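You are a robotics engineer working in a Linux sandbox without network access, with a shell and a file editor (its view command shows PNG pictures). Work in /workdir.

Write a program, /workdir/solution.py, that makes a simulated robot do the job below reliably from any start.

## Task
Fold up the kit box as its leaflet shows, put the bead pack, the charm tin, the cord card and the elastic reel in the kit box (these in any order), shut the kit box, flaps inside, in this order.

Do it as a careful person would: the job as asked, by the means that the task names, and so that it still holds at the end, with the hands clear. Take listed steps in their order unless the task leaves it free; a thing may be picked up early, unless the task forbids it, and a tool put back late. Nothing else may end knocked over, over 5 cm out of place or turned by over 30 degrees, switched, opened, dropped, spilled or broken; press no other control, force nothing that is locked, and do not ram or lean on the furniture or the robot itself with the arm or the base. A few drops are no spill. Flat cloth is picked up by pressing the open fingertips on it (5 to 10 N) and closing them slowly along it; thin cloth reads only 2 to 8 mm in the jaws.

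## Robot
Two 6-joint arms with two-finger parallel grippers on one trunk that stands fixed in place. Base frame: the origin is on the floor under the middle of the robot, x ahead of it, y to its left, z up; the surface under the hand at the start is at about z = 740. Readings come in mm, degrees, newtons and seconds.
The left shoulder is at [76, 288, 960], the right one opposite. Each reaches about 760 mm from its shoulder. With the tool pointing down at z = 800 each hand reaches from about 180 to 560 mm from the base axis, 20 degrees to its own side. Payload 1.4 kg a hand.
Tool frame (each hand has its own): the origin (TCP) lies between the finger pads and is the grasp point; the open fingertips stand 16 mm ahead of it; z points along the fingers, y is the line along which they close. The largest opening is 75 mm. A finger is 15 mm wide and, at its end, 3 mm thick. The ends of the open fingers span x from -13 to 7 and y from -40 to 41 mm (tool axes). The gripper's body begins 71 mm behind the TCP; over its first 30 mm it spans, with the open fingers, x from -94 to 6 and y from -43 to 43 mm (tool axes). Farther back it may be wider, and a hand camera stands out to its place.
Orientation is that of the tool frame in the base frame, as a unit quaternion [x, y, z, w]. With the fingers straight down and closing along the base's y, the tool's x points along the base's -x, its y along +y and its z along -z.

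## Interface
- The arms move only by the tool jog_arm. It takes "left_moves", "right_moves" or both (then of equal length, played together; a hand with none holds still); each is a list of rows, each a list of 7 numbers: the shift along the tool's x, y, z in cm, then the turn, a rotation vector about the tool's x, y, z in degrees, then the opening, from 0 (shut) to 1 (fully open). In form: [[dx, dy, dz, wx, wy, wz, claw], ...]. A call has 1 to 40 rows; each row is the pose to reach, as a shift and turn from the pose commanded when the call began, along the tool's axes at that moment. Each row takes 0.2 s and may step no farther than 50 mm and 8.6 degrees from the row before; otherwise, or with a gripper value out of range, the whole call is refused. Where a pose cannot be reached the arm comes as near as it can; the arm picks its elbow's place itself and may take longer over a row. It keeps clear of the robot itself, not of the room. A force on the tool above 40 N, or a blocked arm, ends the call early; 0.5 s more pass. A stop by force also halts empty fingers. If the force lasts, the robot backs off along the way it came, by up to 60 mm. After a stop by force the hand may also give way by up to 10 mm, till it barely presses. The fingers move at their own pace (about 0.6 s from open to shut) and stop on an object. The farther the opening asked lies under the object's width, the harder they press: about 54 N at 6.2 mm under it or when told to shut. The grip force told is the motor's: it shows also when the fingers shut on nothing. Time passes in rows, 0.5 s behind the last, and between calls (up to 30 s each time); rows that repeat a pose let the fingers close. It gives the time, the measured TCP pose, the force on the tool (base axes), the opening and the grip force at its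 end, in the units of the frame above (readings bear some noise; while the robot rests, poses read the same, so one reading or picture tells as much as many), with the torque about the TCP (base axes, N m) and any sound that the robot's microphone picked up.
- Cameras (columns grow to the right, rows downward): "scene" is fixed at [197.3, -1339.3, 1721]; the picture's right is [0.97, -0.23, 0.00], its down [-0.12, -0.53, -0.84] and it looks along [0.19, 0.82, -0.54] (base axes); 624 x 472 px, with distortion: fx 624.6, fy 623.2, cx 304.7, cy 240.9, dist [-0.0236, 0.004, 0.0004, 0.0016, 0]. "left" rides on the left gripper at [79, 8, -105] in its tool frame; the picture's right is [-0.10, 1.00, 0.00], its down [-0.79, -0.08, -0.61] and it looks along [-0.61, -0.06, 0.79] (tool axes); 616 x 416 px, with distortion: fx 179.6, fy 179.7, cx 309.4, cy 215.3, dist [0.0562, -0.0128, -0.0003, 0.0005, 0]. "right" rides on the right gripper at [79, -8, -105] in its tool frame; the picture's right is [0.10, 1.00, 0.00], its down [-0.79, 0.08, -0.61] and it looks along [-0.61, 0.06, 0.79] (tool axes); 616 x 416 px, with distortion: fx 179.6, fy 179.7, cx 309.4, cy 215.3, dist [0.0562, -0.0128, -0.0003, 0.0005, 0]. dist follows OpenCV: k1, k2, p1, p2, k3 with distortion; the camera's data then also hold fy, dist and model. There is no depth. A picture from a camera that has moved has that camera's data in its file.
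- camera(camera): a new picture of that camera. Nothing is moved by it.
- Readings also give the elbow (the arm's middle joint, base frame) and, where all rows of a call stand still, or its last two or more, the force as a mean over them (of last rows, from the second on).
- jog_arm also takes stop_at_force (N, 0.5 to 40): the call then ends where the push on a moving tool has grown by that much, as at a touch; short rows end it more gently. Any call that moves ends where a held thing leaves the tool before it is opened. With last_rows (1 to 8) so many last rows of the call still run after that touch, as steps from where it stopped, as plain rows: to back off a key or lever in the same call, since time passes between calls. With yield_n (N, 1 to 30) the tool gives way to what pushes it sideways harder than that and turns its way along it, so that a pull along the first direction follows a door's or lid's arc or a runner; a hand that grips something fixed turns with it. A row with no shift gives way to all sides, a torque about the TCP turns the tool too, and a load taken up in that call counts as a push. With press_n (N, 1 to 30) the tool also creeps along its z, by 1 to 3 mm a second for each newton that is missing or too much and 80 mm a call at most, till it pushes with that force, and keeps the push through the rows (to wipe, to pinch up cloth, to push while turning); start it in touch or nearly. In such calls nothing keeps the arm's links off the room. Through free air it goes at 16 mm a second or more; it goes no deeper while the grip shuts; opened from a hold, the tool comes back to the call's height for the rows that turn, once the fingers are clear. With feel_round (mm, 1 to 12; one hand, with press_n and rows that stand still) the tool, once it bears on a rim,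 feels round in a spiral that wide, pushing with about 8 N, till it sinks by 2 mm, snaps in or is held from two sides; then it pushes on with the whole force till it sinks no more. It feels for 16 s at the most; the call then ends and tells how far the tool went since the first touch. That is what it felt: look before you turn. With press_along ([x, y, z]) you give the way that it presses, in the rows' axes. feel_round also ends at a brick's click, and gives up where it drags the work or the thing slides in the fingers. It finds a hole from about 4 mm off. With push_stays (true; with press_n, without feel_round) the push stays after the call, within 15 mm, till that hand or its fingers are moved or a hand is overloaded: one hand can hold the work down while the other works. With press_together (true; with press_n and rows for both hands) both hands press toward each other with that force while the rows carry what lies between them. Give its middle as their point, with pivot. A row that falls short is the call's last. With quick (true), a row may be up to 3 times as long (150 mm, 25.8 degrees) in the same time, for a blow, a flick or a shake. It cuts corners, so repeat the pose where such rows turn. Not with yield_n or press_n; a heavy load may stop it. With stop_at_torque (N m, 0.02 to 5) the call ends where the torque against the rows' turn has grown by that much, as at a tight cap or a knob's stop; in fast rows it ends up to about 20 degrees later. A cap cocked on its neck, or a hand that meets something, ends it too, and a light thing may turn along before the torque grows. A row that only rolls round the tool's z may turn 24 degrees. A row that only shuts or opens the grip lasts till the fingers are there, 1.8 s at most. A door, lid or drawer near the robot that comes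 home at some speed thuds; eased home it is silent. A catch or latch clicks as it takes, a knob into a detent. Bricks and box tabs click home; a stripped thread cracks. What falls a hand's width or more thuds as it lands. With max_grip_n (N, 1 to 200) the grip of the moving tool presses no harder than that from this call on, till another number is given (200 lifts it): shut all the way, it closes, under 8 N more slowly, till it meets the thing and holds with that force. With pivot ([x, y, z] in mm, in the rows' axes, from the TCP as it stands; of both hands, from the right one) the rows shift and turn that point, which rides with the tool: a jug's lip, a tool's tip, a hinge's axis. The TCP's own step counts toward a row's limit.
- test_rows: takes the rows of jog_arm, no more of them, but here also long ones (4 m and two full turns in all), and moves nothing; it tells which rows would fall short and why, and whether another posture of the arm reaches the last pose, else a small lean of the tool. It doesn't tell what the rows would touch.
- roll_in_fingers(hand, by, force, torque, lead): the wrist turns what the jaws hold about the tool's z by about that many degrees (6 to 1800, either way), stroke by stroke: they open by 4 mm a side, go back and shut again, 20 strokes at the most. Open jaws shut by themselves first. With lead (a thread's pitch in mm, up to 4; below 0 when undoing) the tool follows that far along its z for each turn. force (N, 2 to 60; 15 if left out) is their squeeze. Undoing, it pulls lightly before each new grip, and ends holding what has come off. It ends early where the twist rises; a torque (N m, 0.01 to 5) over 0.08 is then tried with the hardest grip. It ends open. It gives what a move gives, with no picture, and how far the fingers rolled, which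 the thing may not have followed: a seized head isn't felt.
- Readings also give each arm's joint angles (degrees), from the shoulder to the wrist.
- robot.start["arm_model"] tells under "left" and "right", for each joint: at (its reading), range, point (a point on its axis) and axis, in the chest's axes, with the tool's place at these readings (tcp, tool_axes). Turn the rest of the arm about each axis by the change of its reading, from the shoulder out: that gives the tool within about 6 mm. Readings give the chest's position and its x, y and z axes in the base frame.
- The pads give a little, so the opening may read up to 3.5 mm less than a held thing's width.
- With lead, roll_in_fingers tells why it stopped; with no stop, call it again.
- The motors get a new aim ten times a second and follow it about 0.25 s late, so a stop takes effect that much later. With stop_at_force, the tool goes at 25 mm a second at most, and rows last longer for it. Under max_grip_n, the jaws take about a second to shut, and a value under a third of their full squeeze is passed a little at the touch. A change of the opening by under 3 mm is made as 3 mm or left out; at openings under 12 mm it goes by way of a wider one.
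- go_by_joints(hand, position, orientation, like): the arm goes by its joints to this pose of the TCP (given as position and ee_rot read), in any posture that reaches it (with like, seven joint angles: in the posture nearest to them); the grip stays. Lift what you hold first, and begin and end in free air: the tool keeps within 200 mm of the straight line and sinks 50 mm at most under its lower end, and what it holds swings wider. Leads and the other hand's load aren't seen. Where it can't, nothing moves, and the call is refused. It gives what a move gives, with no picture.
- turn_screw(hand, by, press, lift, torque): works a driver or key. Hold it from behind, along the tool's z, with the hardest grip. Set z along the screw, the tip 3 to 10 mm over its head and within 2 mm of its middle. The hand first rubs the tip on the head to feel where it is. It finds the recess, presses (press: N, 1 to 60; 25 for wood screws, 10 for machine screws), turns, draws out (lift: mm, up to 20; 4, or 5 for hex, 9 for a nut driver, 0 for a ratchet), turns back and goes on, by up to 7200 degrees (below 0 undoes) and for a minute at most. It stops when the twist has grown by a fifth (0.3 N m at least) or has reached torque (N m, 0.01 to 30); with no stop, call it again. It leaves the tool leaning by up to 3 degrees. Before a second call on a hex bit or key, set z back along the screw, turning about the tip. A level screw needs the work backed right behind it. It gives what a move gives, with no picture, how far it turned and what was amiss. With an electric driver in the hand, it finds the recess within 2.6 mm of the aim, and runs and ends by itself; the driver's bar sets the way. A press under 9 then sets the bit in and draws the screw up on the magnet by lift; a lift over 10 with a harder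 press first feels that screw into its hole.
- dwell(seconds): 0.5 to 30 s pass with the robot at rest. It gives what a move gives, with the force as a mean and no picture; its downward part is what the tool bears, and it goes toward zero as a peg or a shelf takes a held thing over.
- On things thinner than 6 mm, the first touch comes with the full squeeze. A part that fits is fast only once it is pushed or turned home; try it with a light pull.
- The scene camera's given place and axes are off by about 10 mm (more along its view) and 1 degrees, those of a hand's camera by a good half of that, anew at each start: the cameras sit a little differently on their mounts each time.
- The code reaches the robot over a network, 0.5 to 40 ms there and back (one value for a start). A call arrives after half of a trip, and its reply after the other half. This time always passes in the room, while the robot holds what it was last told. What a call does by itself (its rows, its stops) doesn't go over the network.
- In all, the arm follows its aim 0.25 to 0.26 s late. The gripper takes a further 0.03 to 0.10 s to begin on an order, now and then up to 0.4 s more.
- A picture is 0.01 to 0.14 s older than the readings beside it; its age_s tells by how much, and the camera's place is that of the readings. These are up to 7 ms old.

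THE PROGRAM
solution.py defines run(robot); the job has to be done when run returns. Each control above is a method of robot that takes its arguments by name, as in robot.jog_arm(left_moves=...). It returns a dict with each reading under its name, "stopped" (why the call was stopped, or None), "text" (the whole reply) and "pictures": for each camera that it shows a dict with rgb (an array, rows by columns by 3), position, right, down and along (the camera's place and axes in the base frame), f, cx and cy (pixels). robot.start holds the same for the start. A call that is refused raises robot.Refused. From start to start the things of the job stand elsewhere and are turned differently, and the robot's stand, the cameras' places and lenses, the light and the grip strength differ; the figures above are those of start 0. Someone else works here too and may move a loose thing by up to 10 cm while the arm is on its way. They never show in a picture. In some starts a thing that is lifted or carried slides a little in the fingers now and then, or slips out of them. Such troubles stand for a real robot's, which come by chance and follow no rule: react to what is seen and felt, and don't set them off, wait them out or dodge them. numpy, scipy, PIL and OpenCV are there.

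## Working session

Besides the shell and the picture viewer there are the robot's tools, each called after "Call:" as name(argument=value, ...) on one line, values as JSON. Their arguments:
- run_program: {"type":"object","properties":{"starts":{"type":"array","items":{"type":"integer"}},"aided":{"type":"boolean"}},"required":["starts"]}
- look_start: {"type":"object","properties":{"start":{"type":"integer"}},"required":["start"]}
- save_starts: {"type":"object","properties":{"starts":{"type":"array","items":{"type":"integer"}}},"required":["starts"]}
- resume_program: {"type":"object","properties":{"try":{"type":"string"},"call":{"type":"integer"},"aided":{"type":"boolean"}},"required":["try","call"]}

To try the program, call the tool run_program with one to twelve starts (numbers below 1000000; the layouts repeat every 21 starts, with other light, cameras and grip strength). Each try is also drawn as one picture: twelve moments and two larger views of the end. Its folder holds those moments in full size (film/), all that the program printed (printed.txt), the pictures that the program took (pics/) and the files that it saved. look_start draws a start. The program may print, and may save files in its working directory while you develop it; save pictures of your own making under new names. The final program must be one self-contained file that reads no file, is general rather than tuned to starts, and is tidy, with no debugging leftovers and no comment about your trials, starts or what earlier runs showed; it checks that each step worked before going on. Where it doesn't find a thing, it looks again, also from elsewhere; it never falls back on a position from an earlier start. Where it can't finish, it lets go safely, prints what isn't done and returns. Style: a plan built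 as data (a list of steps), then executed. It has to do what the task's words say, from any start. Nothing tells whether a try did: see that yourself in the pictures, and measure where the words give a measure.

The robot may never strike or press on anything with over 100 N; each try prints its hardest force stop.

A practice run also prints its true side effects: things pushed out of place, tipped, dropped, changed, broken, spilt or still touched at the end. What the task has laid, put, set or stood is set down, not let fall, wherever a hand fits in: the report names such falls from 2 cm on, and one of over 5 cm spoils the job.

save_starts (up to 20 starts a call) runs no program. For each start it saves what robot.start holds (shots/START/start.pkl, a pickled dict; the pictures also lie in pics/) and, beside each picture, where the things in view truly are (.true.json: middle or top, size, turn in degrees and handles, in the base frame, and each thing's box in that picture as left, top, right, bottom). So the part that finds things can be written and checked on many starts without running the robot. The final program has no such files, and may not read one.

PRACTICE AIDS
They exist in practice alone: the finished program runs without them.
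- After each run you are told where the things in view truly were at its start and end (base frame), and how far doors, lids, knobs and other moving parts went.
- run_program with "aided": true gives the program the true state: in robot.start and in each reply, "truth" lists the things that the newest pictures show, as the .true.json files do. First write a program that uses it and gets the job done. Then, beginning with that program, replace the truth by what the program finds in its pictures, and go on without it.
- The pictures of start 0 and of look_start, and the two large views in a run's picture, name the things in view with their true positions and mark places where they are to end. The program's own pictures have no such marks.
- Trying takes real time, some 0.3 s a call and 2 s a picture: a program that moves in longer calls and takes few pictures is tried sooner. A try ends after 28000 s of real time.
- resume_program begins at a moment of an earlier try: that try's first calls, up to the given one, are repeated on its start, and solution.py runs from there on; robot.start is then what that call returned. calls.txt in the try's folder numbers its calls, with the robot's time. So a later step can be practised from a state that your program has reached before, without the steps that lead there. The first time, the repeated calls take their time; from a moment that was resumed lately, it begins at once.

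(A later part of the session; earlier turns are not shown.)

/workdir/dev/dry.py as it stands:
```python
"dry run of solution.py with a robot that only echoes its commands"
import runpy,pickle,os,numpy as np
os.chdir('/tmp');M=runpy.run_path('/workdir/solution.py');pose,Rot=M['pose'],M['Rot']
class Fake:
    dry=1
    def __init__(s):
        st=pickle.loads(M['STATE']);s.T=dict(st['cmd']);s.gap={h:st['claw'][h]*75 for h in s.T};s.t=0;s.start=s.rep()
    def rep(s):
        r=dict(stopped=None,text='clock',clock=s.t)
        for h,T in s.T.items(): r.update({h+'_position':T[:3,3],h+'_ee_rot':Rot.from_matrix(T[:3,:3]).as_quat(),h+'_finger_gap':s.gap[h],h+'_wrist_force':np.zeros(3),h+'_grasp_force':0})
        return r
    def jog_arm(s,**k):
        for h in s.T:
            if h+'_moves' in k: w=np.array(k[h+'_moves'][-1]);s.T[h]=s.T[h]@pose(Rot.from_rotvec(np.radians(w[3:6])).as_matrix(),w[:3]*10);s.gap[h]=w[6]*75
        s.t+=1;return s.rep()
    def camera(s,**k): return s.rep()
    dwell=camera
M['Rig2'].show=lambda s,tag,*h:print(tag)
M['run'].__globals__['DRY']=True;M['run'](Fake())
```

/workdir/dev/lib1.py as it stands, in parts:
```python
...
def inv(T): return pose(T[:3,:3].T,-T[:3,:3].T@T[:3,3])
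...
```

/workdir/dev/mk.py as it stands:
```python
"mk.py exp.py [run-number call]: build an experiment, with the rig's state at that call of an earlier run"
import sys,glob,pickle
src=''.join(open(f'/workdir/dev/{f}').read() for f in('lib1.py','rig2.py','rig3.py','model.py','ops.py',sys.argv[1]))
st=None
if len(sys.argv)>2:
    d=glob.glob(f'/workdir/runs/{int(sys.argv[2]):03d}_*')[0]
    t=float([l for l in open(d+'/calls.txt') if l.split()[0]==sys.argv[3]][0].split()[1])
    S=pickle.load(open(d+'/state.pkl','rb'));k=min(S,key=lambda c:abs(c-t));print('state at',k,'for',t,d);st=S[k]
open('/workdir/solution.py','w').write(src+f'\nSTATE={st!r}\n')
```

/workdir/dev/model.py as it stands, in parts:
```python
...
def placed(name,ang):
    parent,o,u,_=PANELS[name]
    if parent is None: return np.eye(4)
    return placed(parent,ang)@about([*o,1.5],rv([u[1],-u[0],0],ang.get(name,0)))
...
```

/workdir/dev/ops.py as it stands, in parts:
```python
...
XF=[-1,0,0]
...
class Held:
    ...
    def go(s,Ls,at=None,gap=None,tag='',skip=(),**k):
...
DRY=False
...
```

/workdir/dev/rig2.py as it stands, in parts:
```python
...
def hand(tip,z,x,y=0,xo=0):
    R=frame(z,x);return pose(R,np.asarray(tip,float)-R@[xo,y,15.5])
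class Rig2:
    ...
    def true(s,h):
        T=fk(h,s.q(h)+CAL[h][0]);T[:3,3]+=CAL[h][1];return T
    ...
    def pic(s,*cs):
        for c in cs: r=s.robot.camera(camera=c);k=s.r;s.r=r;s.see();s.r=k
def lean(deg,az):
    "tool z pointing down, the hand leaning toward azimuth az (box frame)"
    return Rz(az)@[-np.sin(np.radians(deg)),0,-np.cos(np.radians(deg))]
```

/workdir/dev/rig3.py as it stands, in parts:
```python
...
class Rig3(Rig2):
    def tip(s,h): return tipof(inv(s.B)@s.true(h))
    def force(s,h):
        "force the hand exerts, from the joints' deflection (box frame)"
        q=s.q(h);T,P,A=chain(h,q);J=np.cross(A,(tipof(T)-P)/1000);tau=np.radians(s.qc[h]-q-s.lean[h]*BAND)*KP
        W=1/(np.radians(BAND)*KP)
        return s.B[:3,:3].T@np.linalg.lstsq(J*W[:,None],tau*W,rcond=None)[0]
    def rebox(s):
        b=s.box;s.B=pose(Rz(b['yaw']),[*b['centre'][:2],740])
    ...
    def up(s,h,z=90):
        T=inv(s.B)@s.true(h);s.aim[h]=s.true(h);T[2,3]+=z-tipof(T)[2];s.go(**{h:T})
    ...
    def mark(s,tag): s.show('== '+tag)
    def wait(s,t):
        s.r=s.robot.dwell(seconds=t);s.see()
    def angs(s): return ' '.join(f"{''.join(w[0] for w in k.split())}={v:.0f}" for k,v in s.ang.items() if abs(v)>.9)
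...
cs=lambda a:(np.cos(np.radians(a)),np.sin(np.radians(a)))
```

Call:
resume_program(try="031_start19", call=228, aided=true)

```text
start 19: the program ran to its end; ended at 409 s after 29 calls; force stops 0; side effects: kit box front is still touched; kit box inner is still touched; picture: runs/032_start19/film.png
truly, at the start (base frame, mm): kit box middle [462.0, 67.0, 741.0], turned -93.0 degrees; bead pack middle [333.0, -183.0, 754.0], turned -81.0 degrees; kit box inside top [464.0, 67.0, 743.0], turned -93.0 degrees; charm tin middle [402.0, -173.0, 754.0], turned -81.0 degrees; cord card middle [476.0, -162.0, 754.0], turned -81.0 degrees; elastic reel middle [550.0, -151.0, 754.0], turned -81.0 degrees; beige goods board middle [442.0, -167.0, 743.0], turned -81.0 degrees; kit box inner wall middle [327.0, 74.0, 741.0], turned to 0.0 degrees (shut 90.0, open 0.0); kit box wall top middle [351.0, 73.0, 741.0], turned to -0.0 degrees (shut 90.0, open 0.0); kit box front wall middle [376.0, 72.0, 741.0], turned to -0.0 degrees (shut 90.0, open 0.0); kit box right front ear middle [367.0, -46.0, 741.0], turned to -0.0 degrees (shut 90.0, open 0.0); kit box left front ear middle [381.0, 190.0, 741.0], turned to -0.0 degrees (shut 90.0, open 0.0); kit box right side middle [455.0, -51.0, 741.0], turned to 0.0 degrees (shut 90.0, open 0.0); kit box left side middle [469.0, 185.0, 741.0], turned to 0.0 degrees (shut 90.0, open 0.0); kit box right back ear middle [540.0, -56.0, 741.0], turned to 0.0 degrees (shut 90.0, open 0.0); kit box back wall middle [548.0, 62.0, 741.0], turned to -0.0 degrees (shut 90.0, open 0.0)
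truly, at the end (base frame, mm): kit box middle [409.0, 65.0, 741.0], turned -9.0 degrees; bead pack middle [333.0, -183.0, 754.0], turned -81.0 degrees; kit box inside top [409.0, 67.0, 743.0], turned -9.0 degrees; charm tin middle [402.0, -173.0, 754.0], turned -81.0 degrees; cord card middle [476.0, -162.0, 754.0], turned -81.0 degrees; elastic reel middle [550.0, -151.0, 754.0], turned -81.0 degrees; kit box inner wall middle [399.0, 8.0, 764.0], turned to 100.4 degrees (shut 90.0, open 0.0); kit box front wall middle [398.0, 2.0, 763.0], turned to 90.6 degrees (shut 90.0, open 0.0); kit box wall top middle [399.0, 6.0, 785.0], turned to 80.2 degrees (shut 90.0, open 0.0); kit box left front ear middle [330.0, 16.0, 763.0], turned to 90.0 degrees (shut 90.0, open 0.0); kit box left side middle [313.0, 80.0, 763.0], turned to 90.2 degrees (shut 90.0, open 0.0); kit box right side middle [504.0, 49.0, 763.0], turned to 88.7 degrees (shut 90.0, open 0.0); kit box left back ear middle [347.0, 137.0, 763.0], turned to 87.9 degrees (shut 90.0, open 0.0); kit box right back ear middle [490.0, 113.0, 763.0], turned to 89.9 degrees (shut 90.0, open 0.0); kit box back wall middle [422.0, 149.0, 747.0], turned to 16.0 degrees (shut 90.0, open 0.0); beige goods board middle [442.0, -167.0, 743.0], turned -81.0 degrees
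truly, parts that move: kit box inner wall turns from 90 (shut) to 0 (open) degrees: 0 at the start, 0 to 100.4 on the way, 100.4 at the end; kit box wall top turns from 90 (shut) to 0 (open) degrees: -0 at the start, -0 to 80.8 on the way, 80.2 at the end; kit box front wall turns from 90 (shut) to 0 (open) degrees: -0 at the start, -0 to 90.6 on the way, 90.6 at the end; kit box right front ear turns from 90 (shut) to 0 (open) degrees: -0 at the start, -0 to -0 on the way, -0 at the end; kit box left front ear turns from 90 (shut) to 0 (open) degrees: -0 at the start, -0 to 90 on the way, 90 at the end; kit box right side turns from 90 (shut) to 0 (open) degrees: 0 at the start, 0 to 88.7 on the way, 88.7 at the end; kit box left side turns from 90 (shut) to 0 (open) degrees: 0 at the start, 0 to 90.3 on the way, 90.2 at the end; kit box right back ear turns from 90 (shut) to 0 (open) degrees: 0 at the start, 0 to 90 on the way, 89.9 at the end
fix [  4.2 -13.7  -2.3] [-1.4 -1.7  2.1]
over t 357.6 tip err [-1.5 -1.1  0.3] g 60 llw=92 rlw=90 lf=-1
pinched t 359.4 tip err [-2.1 -1.6  1.5] g 2 llw=92 rlw=90 l=2 lf=12
folded t 368.0 tip err [-5.3  0.3  8.3] g 2 llw=92 rlw=90 l=4 lf=132
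back t 371.1 tip err [-3.4  0.2  5.6] g 2 llw=92 rlw=90 l=2 lf=71
off t 373.3 tip err [-3.  -2.   8.8] g 22 llw=92 rlw=90 lf=71
fix [  2.8 -12.5  -2.8] [-2.8 -2.3  0.9]
astride t 383.2 tip err [-2.4 -3.  -1.6] g 75 llw=92 rlw=90 lf=71
squeeze95 t 384.9 tip err [-1.9  4.1 -0.5] g 53 bw=1 llw=92 rlw=90 l=1 lf=82
squeeze120 t 386.2 tip err [-0.4 10.3  2.1] g 38 bw=2 llw=92 rlw=90 l=3 lf=100
squeeze145 t 387.5 tip err [ 1.  16.3  7.5] g 25 bw=2 llw=92 rlw=90 l=3 lf=115
  !! ['stopped in row 3 (left hand): the held thing left the tool; the commanded pose is now the measured one']
squeeze165 t 390.6 tip err [ 2.3 16.3  7.4] g 12 bw=2 llw=92 rlw=90 l=3 lf=148
squeeze180 t 391.7 tip err [ 2.5 17.7  5.8] g 4 bw=2 llw=92 rlw=90 l=1 lf=172
back60 t 396.8 tip err [-0.8 19.9  5.2] g 4 bw=34 llw=92 rlw=90 l=27 lf=172
back90 t 400.5 tip err [ 2.6 23.   2.9] g 4 bw=38 llw=92 rlw=90 l=57 lf=172
back48 t 402.6 tip err [-1.1 18.9 -2.1] g 4 bw=14 llw=92 rlw=90 l=38 lf=172
free t 405.5 tip err [-3.9  7.4 -6.8] g 40 bw=15 llw=92 rlw=90 l=27 lf=104
== lid folded t409 | iw=100 wt=80 fw=91 rfe=90 lfe=90 rs=89 ls=90 rbe=90 bw=16 lbe=88 llw=92 rlw=90 l=27 lf=104 | [ 12.4 -24.2   1. ] -9.0
```

```bash
cd /workdir; tail -3 runs/032_start19/calls.txt; cat > dev/e29.py <<'E'
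def run(robot):
    g=Rig3(robot);G0=g.aim['right'].copy();g.pic('left');g.rebox();G=inv(g.B)@g.aim['right']
    def P(b,l,ln,off=0,y=203):
        p=(placed('lid',{'back wall':b,'lid':l})@[0,y,-off,1])[:3];return hand(p,lean(ln,90),X,xo=7)
    def rep(t):
        g.pic('left') if not DRY else 0;print(t,'tip',g.tip('left'),'F',g.force('left'),' '.join(a for a in g.angs().split() if a.split('=')[0] in('bw','l','lf','rlw','llw','rs','ls','rbe','lbe')),(inv(g.B)@[*g.box['centre'],1])[:3],g.box['yaw'],g.box['tilt'])
    g.go(left=[P(16,27,50,10,330),P(16,27,58,14,250)],claw=dict(left=.7));g.go(left=P(16,27,58,10),mm=12);rep('behind')
    for b,l,ln in((40,25,50),(65,22,42),(88,20,35)):
        g.go(left=P(b,l,ln),mm=10,F=dict(left=[0,-1.5,0]));rep(f'push {b} {l}')
    g.go(right=G,claw=dict(right=.4),hold=2);g.go(right=[hand([0,-75,62],lean(20,270),XF)],mm=12);g.go(right=hand([0,-120,100],lean(40,270),XF),claw=dict(right=0));rep('let go');g.pic('right');g.mark('free')
    for l in(35,48,58,66,72,78,84,90):
        g.go(left=P(90 if l<55 else 87,l+3*(l>55),35),mm=6,F=dict(left=[0,-1.5*cs(l)[0],-2*cs(l)[1]]));rep(f'lid {l}')
    g.pic('right')
    for f in(5,10,16):
        g.go(left=P(90,90,35),F=dict(left=[0,0,-f]),hold=3);rep(f'press {f}')
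    g.up('left',110);rep('off');g.wait(10);rep('later');g.pic('right')
E
python3 dev/mk.py e29.py 32 $(grep jog_arm runs/032_start19/calls.txt | tail -1 | cut -d' ' -f1); python3 dev/dry.py | grep -E "UNRE|BODY|HANDS"
```

```text
255 408.0 s jog_arm
256 408.8 s jog_arm
257 408.8 s camera
state at 408.8 for 408.8 /workdir/runs/032_start19
  UNREACHABLE left [-25.7  45.7  61.8  88.1  59.1  19.2]
  UNREACHABLE left [-26.   49.   59.2  90.4  57.9  22.7]
  UNREACHABLE left [-26.2  52.2  56.8  92.7  56.7  26.2]
  UNREACHABLE left [-26.5  55.2  54.6  94.8  55.3  29.7]
  UNREACHABLE left [-26.8  58.1  52.7  96.8  53.7  33.1]
  UNREACHABLE left [-27.1  60.8  51.1  98.5  52.1  36.5]
  UNREACHABLE left [-27.3  63.2  49.9 100.   50.3  39.9]
  UNREACHABLE left [-25.8  63.2  56.6  94.9  47.6  39.9]
  UNREACHABLE left [-24.1  64.2  61.6  90.5  44.9  39.9]
```

```bash
cd /workdir; sed -i 's/\[P(16,27,50,10,330),P(16,27,58,14,250)\]/P(16,27,56,14,250)/' dev/e29.py; python3 dev/mk.py e29.py 32 256; python3 dev/dry.py | grep -E "UNRE|BODY|HANDS"
```

```text
state at 408.8 for 408.8 /workdir/runs/032_start19
```

Call:
resume_program(try="032_start19", call=256, aided=true)

```text
start 19: the program ran to its end; ended at 449 s after 43 calls; force stops 0; side effects: kit box lid is still touched; picture: runs/033_start19/film.png
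truly, at the start (base frame, mm): kit box middle [462.0, 67.0, 741.0], turned -93.0 degrees; bead pack middle [333.0, -183.0, 754.0], turned -81.0 degrees; kit box inside top [464.0, 67.0, 743.0], turned -93.0 degrees; charm tin middle [402.0, -173.0, 754.0], turned -81.0 degrees; cord card middle [476.0, -162.0, 754.0], turned -81.0 degrees; elastic reel middle [550.0, -151.0, 754.0], turned -81.0 degrees; beige goods board middle [442.0, -167.0, 743.0], turned -81.0 degrees; kit box inner wall middle [327.0, 74.0, 741.0], turned to 0.0 degrees (shut 90.0, open 0.0); kit box wall top middle [351.0, 73.0, 741.0], turned to -0.0 degrees (shut 90.0, open 0.0); kit box front wall middle [376.0, 72.0, 741.0], turned to -0.0 degrees (shut 90.0, open 0.0); kit box right front ear middle [367.0, -46.0, 741.0], turned to -0.0 degrees (shut 90.0, open 0.0); kit box left front ear middle [381.0, 190.0, 741.0], turned to -0.0 degrees (shut 90.0, open 0.0); kit box right side middle [455.0, -51.0, 741.0], turned to 0.0 degrees (shut 90.0, open 0.0); kit box left side middle [469.0, 185.0, 741.0], turned to 0.0 degrees (shut 90.0, open 0.0); kit box right back ear middle [540.0, -56.0, 741.0], turned to 0.0 degrees (shut 90.0, open 0.0); kit box back wall middle [548.0, 62.0, 741.0], turned to -0.0 degrees (shut 90.0, open 0.0)
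truly, at the end (base frame, mm): kit box middle [375.0, -71.0, 757.0], turned 7.0 degrees; bead pack middle [332.0, -192.0, 754.0], turned -83.0 degrees; kit box inside top [375.0, -70.0, 759.0], turned 7.0 degrees; charm tin middle [402.0, -183.0, 754.0], turned -83.0 degrees; cord card middle [476.0, -174.0, 754.0], turned -83.0 degrees; elastic reel middle [551.0, -165.0, 754.0], turned -83.0 degrees; kit box lid middle [361.0, 45.0, 853.0], turned to 36.0 degrees (shut 90.0, open 0.0); kit box lid flap middle [360.0, 46.0, 911.0], turned to 103.4 degrees (shut 90.0, open 0.0); kit box right lid wing middle [454.0, 42.0, 861.0], turned to 89.7 degrees (shut 90.0, open 0.0); kit box wall top middle [383.0, -140.0, 785.0], turned to 79.4 degrees (shut 90.0, open 0.0); kit box inner wall middle [382.0, -132.0, 766.0], turned to 99.5 degrees (shut 90.0, open 0.0); kit box back wall middle [365.0, 8.0, 785.0], turned to 21.1 degrees (shut 90.0, open 0.0); kit box right back ear middle [440.0, -9.0, 793.0], turned to 89.7 degrees (shut 90.0, open 0.0); kit box front wall middle [383.0, -138.0, 762.0], turned to 89.4 degrees (shut 90.0, open 0.0); kit box left back ear middle [297.0, -25.0, 793.0], turned to 87.5 degrees (shut 90.0, open 0.0); kit box right side middle [472.0, -64.0, 778.0], turned to 88.7 degrees (shut 90.0, open 0.0)
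truly, parts that move: kit box inner wall turns from 90 (shut) to 0 (open) degrees: 0 at the start, 0 to 100.4 on the way, 99.5 at the end; kit box wall top turns from 90 (shut) to 0 (open) degrees: -0 at the start, -0 to 80.5 on the way, 79.4 at the end; kit box front wall turns from 90 (shut) to 0 (open) degrees: -0 at the start, -0 to 90.6 on the way, 89.4 at the end; kit box right front ear turns from 90 (shut) to 0 (open) degrees: -0 at the start, -0 to 90 on the way, 89.5 at the end; kit box left front ear turns from 90 (shut) to 0 (open) degrees: -0 at the start, -0 to 90 on the way, 89.6 at the end; kit box right side turns from 90 (shut) to 0 (open) degrees: 0 at the start, 0 to 88.7 on the way, 88.7 at the end; kit box left side turns from 90 (shut) to 0 (open) degrees: 0 at the start, 0 to 90.3 on the way, 90.2 at the end; kit box right back ear turns from 90 (shut) to 0 (open) degrees: 0 at the start, 0 to 90 on the way, 89.7 at the end
6 lbe=88 llw=92 rlw=90 l=27 lf=104 [0. 0. 1.] -9.0 0
push 40 25 tip [ -1.7 140.4 108.2] F [-1.2 -0.1  1.3] rs=89 ls=90 rbe=90 bw=28 lbe=88 llw=92 rlw=90 l=41 lf=104 [0. 0. 1.] -9.0 0
push 65 22 tip [ -0.8  92.6 130.3] F [ 0.4 -1.3 -0.3] rs=89 ls=90 rbe=90 bw=39 lbe=88 llw=92 rlw=90 l=56 lf=104 [0. 0. 1.] -9.0 0
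push 88 20 tip [ -0.5  41.4 132.3] F [-0.1 -0.7  0.5] rs=89 ls=90 rbe=90 bw=49 lbe=88 llw=92 rlw=90 l=70 lf=104 [0. 0. 1.] -9.0 0
let go tip [ -1.5  39.8 132.5] F [-0.2  0.2  1.2] rs=89 ls=90 rbe=90 bw=26 lbe=88 llw=92 rlw=90 l=42 lf=103 [ -13.7 -124.7    5. ] 6.0 3
== free t424 | iw=100 wt=79 fw=89 rfe=90 lfe=90 rs=89 ls=90 rbe=90 bw=26 lbe=88 llw=92 rlw=90 l=42 lf=103 | [ -13.7 -124.7    5. ] 6.0 3
lid 35 tip [ -4.5  14.5 113.1] F [ 0.2 -0.   0.2] rs=89 ls=90 rbe=90 bw=26 lbe=88 llw=92 rlw=90 l=43 lf=103 [ -13.5 -125.7   10. ] 7.0 8
lid 48 tip [-5.4 -1.3 97.5] F [-0.   0.6  0.8] rs=89 ls=90 rbe=90 bw=26 lbe=88 llw=92 rlw=90 l=41 lf=103 [ -14.3 -126.8   16. ] 7.0 13
lid 58 tip [-6.  -6.5 82.4] F [ 0.3 -0.   0.7] rs=89 ls=90 rbe=90 bw=26 lbe=88 llw=92 rlw=90 l=39 lf=103 [ -14.2 -127.8   18. ] 7.0 15
lid 66 tip [ -6.4 -12.1  70.2] F [ 1.3 -0.9 -0.2] rs=89 ls=90 rbe=90 bw=24 lbe=88 llw=92 rlw=90 l=37 lf=103 [ -14.2 -127.8   20. ] 7.0 17
lid 72 tip [ -7.1 -14.   59.1] F [ 0.5 -0.7  0.2] rs=89 ls=90 rbe=90 bw=24 lbe=88 llw=92 rlw=90 l=36 lf=103 [ -14.  -128.8   19. ] 7.0 16
lid 78 tip [ -6.8 -15.6  49.3] F [ 1.3 -1.6 -0.6] rs=89 ls=90 rbe=90 bw=24 lbe=88 llw=92 rlw=90 l=36 lf=103 [ -12.3 -133.6   15. ] 7.0 12
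lid 84 tip [ -5.9 -17.5  38.5] F [-0.9  0.6  1.4] rs=89 ls=90 rbe=90 bw=24 lbe=88 llw=92 rlw=90 l=35 lf=103 [ -11.8 -136.5   11. ] 7.0 8
lid 90 tip [ -7.  -17.3  27.9] F [ 0.1 -0.3  0.6] rs=89 ls=90 rbe=90 bw=24 lbe=88 llw=92 rlw=90 l=35 lf=103 [ -11.5 -138.5    7. ] 7.0 4
press 5 tip [ -9.9 -13.9  17. ] F [-0.3 -0.5 -0.4] rs=89 ls=90 rbe=90 bw=24 lbe=88 llw=92 rlw=90 l=36 lf=103 [ -12.5 -138.7    3. ] 7.0 1
press 10 tip [-15.8  -7.9   4.4] F [-1.4  1.1 -0.8] rs=89 ls=90 rbe=90 bw=21 lbe=88 llw=92 rlw=90 l=36 lf=103 [ -12.5 -138.7    2. ] 7.0 0
press 16 tip [-16.3  -6.6   2.2] F [-1.1  0.9 -7. ] rs=89 ls=90 rbe=90 bw=21 lbe=88 llw=92 rlw=90 l=36 lf=103 [ -12.5 -138.7    1. ] 7.0 0
off tip [-16.5  -5.5 106.4] F [-0.8  1.4  3. ] rs=89 ls=90 rbe=90 bw=21 lbe=88 llw=92 rlw=90 l=36 lf=103 [ -12.3 -139.6   17. ] 7.0 14
later tip [-16.1  -5.6 107.1] F [-0.6  1.2  2.7] rs=89 ls=90 rbe=90 bw=21 lbe=88 llw=92 rlw=90 l=36 lf=103 [ -12.3 -139.6   17. ] 7.0 14
```

```bash
cd /workdir; cat > dev/e30.py <<'E'
def run(robot):
    g=Rig3(robot);G0=g.aim['right'].copy();g.pic('left');g.rebox();G=inv(g.B)@g.aim['right']
    def P(b,l,ln,off=0,y=200):
        p=(placed('lid',{'back wall':b,'lid':l})@[0,y,-off,1])[:3];return hand(p,lean(ln,90),X,xo=7)
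    def rep(t):
        g.pic('left') if not DRY else 0;print(t,'tip',g.tip('left'),'R',g.tip('right'),' '.join(a for a in g.angs().split() if a.split('=')[0] in('bw','l','lf','rlw','llw')),(inv(g.B)@[*g.box['centre'],1])[:3],g.box['yaw'],g.box['tilt'])
    g.go(right=inv(g.B)@g.true('right'),claw=dict(right=.4),hold=2);g.up('right',75);g.pic('left');g.rebox()
    Q=lambda z:hand([0,-62,z],lean(42,270),XF,y=1.5)
    g.go(right=Q(70),claw=dict(right=0),hold=2);g.go(right=Q(50),mm=6);g.go(right=Q(46),F=dict(right=[0,0,-10]),hold=2);rep('holder')
    g.go(left=P(16,27,56,14,250),claw=dict(left=.7));g.go(left=P(16,27,58,10),mm=12);rep('behind')
    for b,l,ln in((30,42,52),(45,55,45),(60,62,38),(75,62,35),(86,60,35),(90,66,35),(90,73,35),(90,80,35),(90,90,35)):
        a=b+l-90;g.go(left=P(b,l,ln),right=Q(46),mm=8,F=dict(left=[0,-1.5*cs(a)[0]-.7,-2*cs(a)[1]],right=[0,2,-10]));rep(f'push {b} {l}')
        if l==66: g.pic('right');g.mark('entering')
    g.pic('right')
    for f in(5,10,16):
        g.go(left=P(90,90,35),F=dict(left=[0,-2,-f]),hold=3);rep(f'press {f}')
    g.up('right',90);g.up('left',110);rep('off');g.wait(10);rep('later');g.pic('right')
E
python3 dev/mk.py e30.py 32 256; python3 dev/dry.py | grep -E "UNRE|BODY|HANDS"
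```

```text
state at 408.8 for 408.8 /workdir/runs/032_start19
```

Call:
resume_program(try="032_start19", call=256, aided=true)

```text
start 19: the program ran to its end; ended at 452 s after 43 calls; force stops 1, the hardest at 40 N; side effects: kit box lid is still touched; picture: runs/034_start19/film.png
truly, at the start (base frame, mm): kit box middle [462.0, 67.0, 741.0], turned -93.0 degrees; bead pack middle [333.0, -183.0, 754.0], turned -81.0 degrees; kit box inside top [464.0, 67.0, 743.0], turned -93.0 degrees; charm tin middle [402.0, -173.0, 754.0], turned -81.0 degrees; cord card middle [476.0, -162.0, 754.0], turned -81.0 degrees; elastic reel middle [550.0, -151.0, 754.0], turned -81.0 degrees; beige goods board middle [442.0, -167.0, 743.0], turned -81.0 degrees; kit box inner wall middle [327.0, 74.0, 741.0], turned to 0.0 degrees (shut 90.0, open 0.0); kit box wall top middle [351.0, 73.0, 741.0], turned to -0.0 degrees (shut 90.0, open 0.0); kit box front wall middle [376.0, 72.0, 741.0], turned to -0.0 degrees (shut 90.0, open 0.0); kit box right front ear middle [367.0, -46.0, 741.0], turned to -0.0 degrees (shut 90.0, open 0.0); kit box left front ear middle [381.0, 190.0, 741.0], turned to -0.0 degrees (shut 90.0, open 0.0); kit box right side middle [455.0, -51.0, 741.0], turned to 0.0 degrees (shut 90.0, open 0.0); kit box left side middle [469.0, 185.0, 741.0], turned to 0.0 degrees (shut 90.0, open 0.0); kit box right back ear middle [540.0, -56.0, 741.0], turned to 0.0 degrees (shut 90.0, open 0.0); kit box back wall middle [548.0, 62.0, 741.0], turned to -0.0 degrees (shut 90.0, open 0.0)
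truly, at the end (base frame, mm): kit box middle [376.0, -78.0, 745.0], turned -8.0 degrees; bead pack middle [333.0, -184.0, 754.0], turned -82.0 degrees; kit box inside top [377.0, -77.0, 747.0], turned -8.0 degrees; charm tin middle [402.0, -174.0, 754.0], turned -82.0 degrees; cord card middle [479.0, -185.0, 754.0], turned -71.0 degrees; elastic reel middle [551.0, -152.0, 754.0], turned -82.0 degrees; kit box lid flap middle [388.0, 15.0, 892.0], turned to 103.2 degrees (shut 90.0, open 0.0); kit box lid middle [390.0, 22.0, 835.0], turned to 28.1 degrees (shut 90.0, open 0.0); kit box wall top middle [367.0, -137.0, 792.0], turned to 79.4 degrees (shut 90.0, open 0.0); kit box inner wall middle [368.0, -134.0, 771.0], turned to 99.5 degrees (shut 90.0, open 0.0); kit box front wall middle [367.0, -141.0, 770.0], turned to 89.4 degrees (shut 90.0, open 0.0); kit box right lid wing middle [479.0, -7.0, 841.0], turned to 89.7 degrees (shut 90.0, open 0.0); kit box left front ear middle [299.0, -128.0, 769.0], turned to 89.5 degrees (shut 90.0, open 0.0); kit box back wall middle [387.0, -2.0, 760.0], turned to 54.2 degrees (shut 90.0, open 0.0); kit box left side middle [281.0, -64.0, 766.0], turned to 89.7 degrees (shut 90.0, open 0.0); kit box left lid wing middle [297.0, 20.0, 839.0], turned to 92.5 degrees (shut 90.0, open 0.0)
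truly, parts that move: kit box inner wall turns from 90 (shut) to 0 (open) degrees: 0 at the start, 0 to 100.4 on the way, 99.5 at the end; kit box wall top turns from 90 (shut) to 0 (open) degrees: -0 at the start, -0 to 80.2 on the way, 79.4 at the end; kit box front wall turns from 90 (shut) to 0 (open) degrees: -0 at the start, -0 to 90.6 on the way, 89.4 at the end; kit box right front ear turns from 90 (shut) to 0 (open) degrees: -0 at the start, -0 to 89.5 on the way, 89.5 at the end; kit box left front ear turns from 90 (shut) to 0 (open) degrees: -0 at the start, -0 to 90 on the way, 89.5 at the end; kit box right side turns from 90 (shut) to 0 (open) degrees: 0 at the start, 0 to 88.7 on the way, 88.6 at the end; kit box left side turns from 90 (shut) to 0 (open) degrees: 0 at the start, 0 to 90.2 on the way, 89.7 at the end; kit box right back ear turns from 90 (shut) to 0 (open) degrees: 0 at the start, 0 to 119.9 on the way, 90.3 at the end
holder tip [-61.5 329.6 238.6] R [  -9.2 -100.2    0.8] bw=15 llw=92 rlw=90 l=27 lf=104 [0. 0. 1.] -10.0 0
behind tip [ -2.8 183.5  61.4] R [  -9.4 -100.6    0.4] bw=15 llw=92 rlw=90 l=26 lf=103 [0. 0. 1.] -10.0 0
push 30 42 tip [ -0.6 130.6 106.8] R [-10.3 -99.5   0.2] bw=15 llw=92 rlw=90 l=27 lf=103 [ -0.2 -33.5  11. ] -10.0 9
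push 45 55 tip [ -2.4  80.4 118.1] R [-10.3 -99.5   0.1] bw=17 llw=92 rlw=90 l=27 lf=103 [ -1.2 -33.7  28. ] -10.0 23
push 60 62 tip [ -1.   42.6 114. ] R [ -10.6 -100.5   -0.4] bw=22 llw=92 rlw=90 l=27 lf=103 [ -0.4 -32.6  41. ] -10.0 39
push 75 62 tip [ -0.1  15.2 108.9] R [ -10.7 -101.    -0.4] bw=69 llw=92 rlw=90 l=27 lf=103 [ -0.2 -33.5  36. ] -10.0 33
push 86 60 tip [-0.9  4.8 93.9] R [ -10.7 -101.4   -0.5] bw=91 llw=92 rlw=90 l=28 lf=103 [  0.2 -35.5  30. ] -10.0 27
push 90 66 tip [-0.3  7.  77.5] R [ -10.1 -104.8   -0.6] bw=91 llw=92 rlw=90 l=29 lf=103 [  1.4 -42.4  21. ] -10.0 18
== entering t431 | iw=99 wt=80 fw=90 rfe=90 lfe=90 rs=89 ls=90 rbe=110 bw=91 lbe=110 llw=92 rlw=90 l=29 lf=103 | [  1.4 -42.4  21. ] -10.0 18
push 90 73 tip [-0.5  8.8 72. ] R [  -9.8 -105.3   -0.8] bw=92 llw=92 rlw=90 l=32 lf=103 [  1.4 -42.4  18. ] -10.0 15
push 90 80 tip [ 2.3 21.4 40.8] R [  -9.6 -108.5   -0.8] bw=92 llw=92 rlw=90 l=33 lf=103 [  0.6 -43.6   1. ] -8.0 0
push 90 90 tip [ 3.5 20.8 39.6] R [  -9.6 -108.9   -0.7] bw=92 llw=92 rlw=90 l=33 lf=103 [  0.6 -43.6   1. ] -9.0 0
press 5 tip [ 3.2 20.3 38.8] R [  -9.5 -109.2   -0.8] bw=92 llw=92 rlw=90 l=33 lf=103 [  0.6 -43.6   1. ] -9.0 0
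press 10 tip [ 2.6 20.5 37.5] R [  -9.4 -109.3   -0.8] bw=92 llw=92 rlw=90 l=32 lf=103 [  0.7 -44.5   1. ] -9.0 0
press 16 tip [ 2.2 21.5 34.9] R [  -9.3 -109.5   -0.8] bw=92 llw=92 rlw=90 l=32 lf=103 [  0.7 -44.5   1. ] -9.0 0
  !! ['stops so far: 1, the hardest at 40 N', 'stopped in row 4 (left hand): the force on the tool passed its limit at 40 N (the readings are from after the stop); the commanded pose is now the measured one']
  !! ['stops so far: 1, the hardest at 40 N']
off tip [ -1.   -7.3 137.6] R [  -6.1 -123.1   85.7] bw=54 llw=92 rlw=90 l=28 lf=103 [  -6.4 -125.     5. ] -8.0 3
later tip [ -0.1  -7.2 138.6] R [  -6.2 -123.1   85.5] bw=54 llw=92 rlw=90 l=28 lf=103 [  -6.4 -125.     5. ] -8.0 3
```

```bash
cd /workdir; ls runs | tail -2
```

```text
033_start19
034_start19
```

View /workdir/runs/034_start19/film.png

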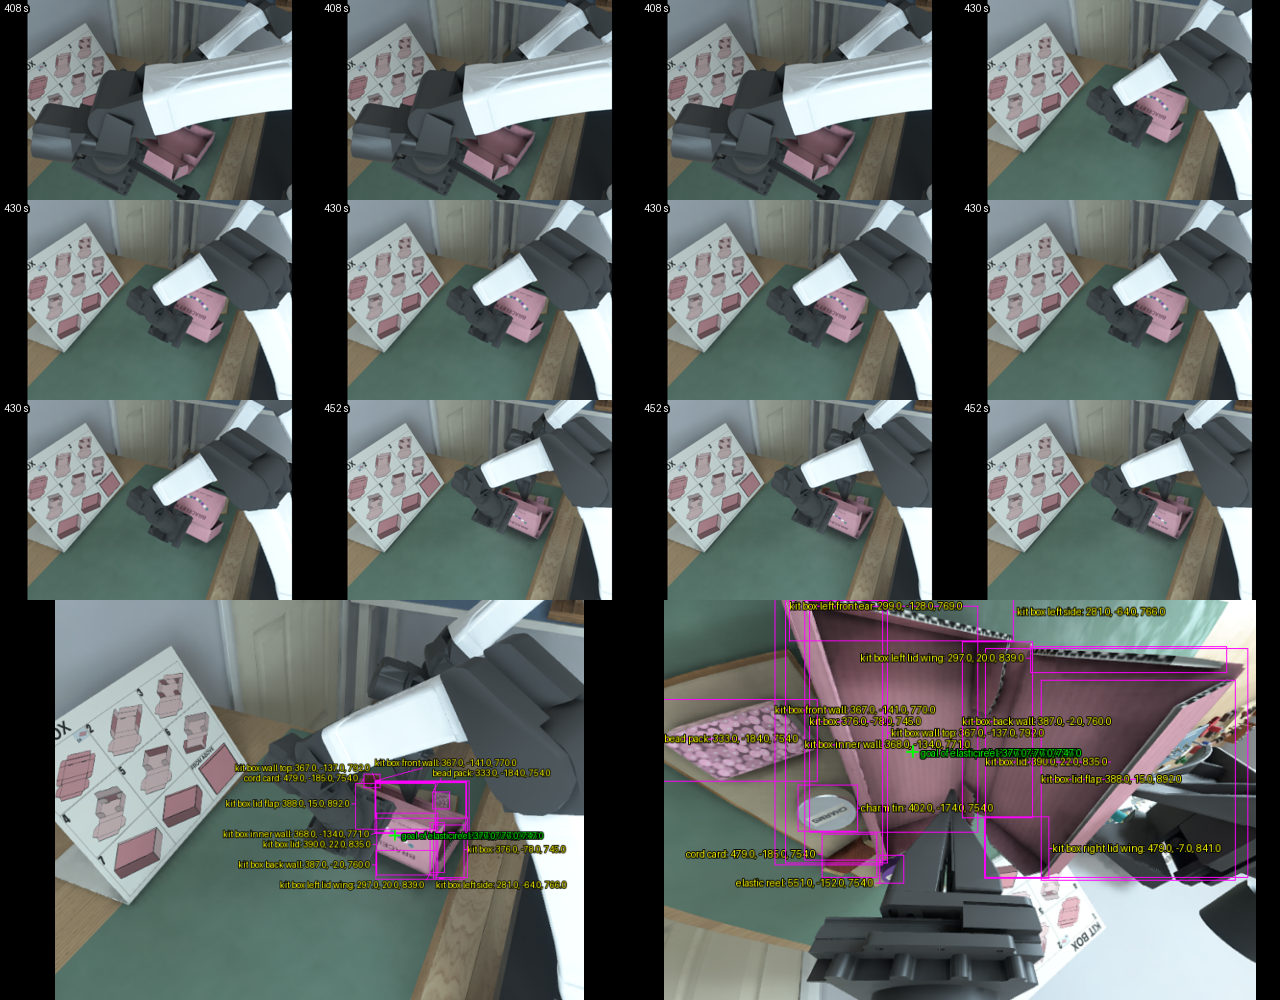

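```bash
cd /workdir; ls dev runs; wc -l dev/*.py
```

```text
dev:
ba.py
body.py
body2.py
cal19.pkl
cal19b.pkl
dry.py
e1.py
e10.py
e11.py
e12.py
e13.py
e14.py
e15.py
e16.py
e17.py
e18.py
e19.py
e2.py
e20.py
e21.py
e22.py
e23.py
e24.py
e25.py
e26.py
e27.py
e28.py
e29.py
e3.py
e30.py
e4.py
e5.py
e6.py
e7.py
e8.py
e9.py
flat.py
kin.py
last.sh
lay.py
lib0.py
lib1.py
mk.py
model.py
mont.py
ops.py
rect.py
rig2.py
rig3.py
t.py
template.png
top.py

runs:
002_start1
003_start2
004_start19
005_start19
006_start19
007_start19
008_start19
009_start19
010_start19
011_start19
012_start19
013_start19
014_start19
015_start19
016_start19
017_start19
018_start19
019_start19
020_start19
021_start19
022_start19
023_start19
024_start19
025_start19
026_start19
027_start19
028_start19
029_start19
030_start19
031_start19
032_start19
033_start19
034_start19
   59 dev/ba.py
   22 dev/body.py
   17 dev/body2.py
   19 dev/dry.py
   21 dev/e1.py
   11 dev/e10.py
   17 dev/e11.py
   23 dev/e12.py
   37 dev/e13.py
   20 dev/e14.py
   25 dev/e15.py
   24 dev/e16.py
   19 dev/e17.py
   16 dev/e18.py
   29 dev/e19.py
   21 dev/e2.py
   12 dev/e20.py
   23 dev/e21.py
   12 dev/e22.py
    9 dev/e23.py
    9 dev/e24.py
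   14 dev/e25.py
   20 dev/e26.py
   10 dev/e27.py
   15 dev/e28.py
   16 dev/e29.py
   15 dev/e3.py
   17 dev/e30.py
   14 dev/e4.py
   17 dev/e5.py
   23 dev/e6.py
   18 dev/e7.py
   25 dev/e8.py
   24 dev/e9.py
   49 dev/flat.py
   29 dev/kin.py
   27 dev/lay.py
   42 dev/lib0.py
   71 dev/lib1.py
    9 dev/mk.py
   45 dev/model.py
   16 dev/mont.py
  115 dev/ops.py
   18 dev/rect.py
   95 dev/rig2.py
   42 dev/rig3.py
   39 dev/t.py
   12 dev/top.py
 1282 total
```

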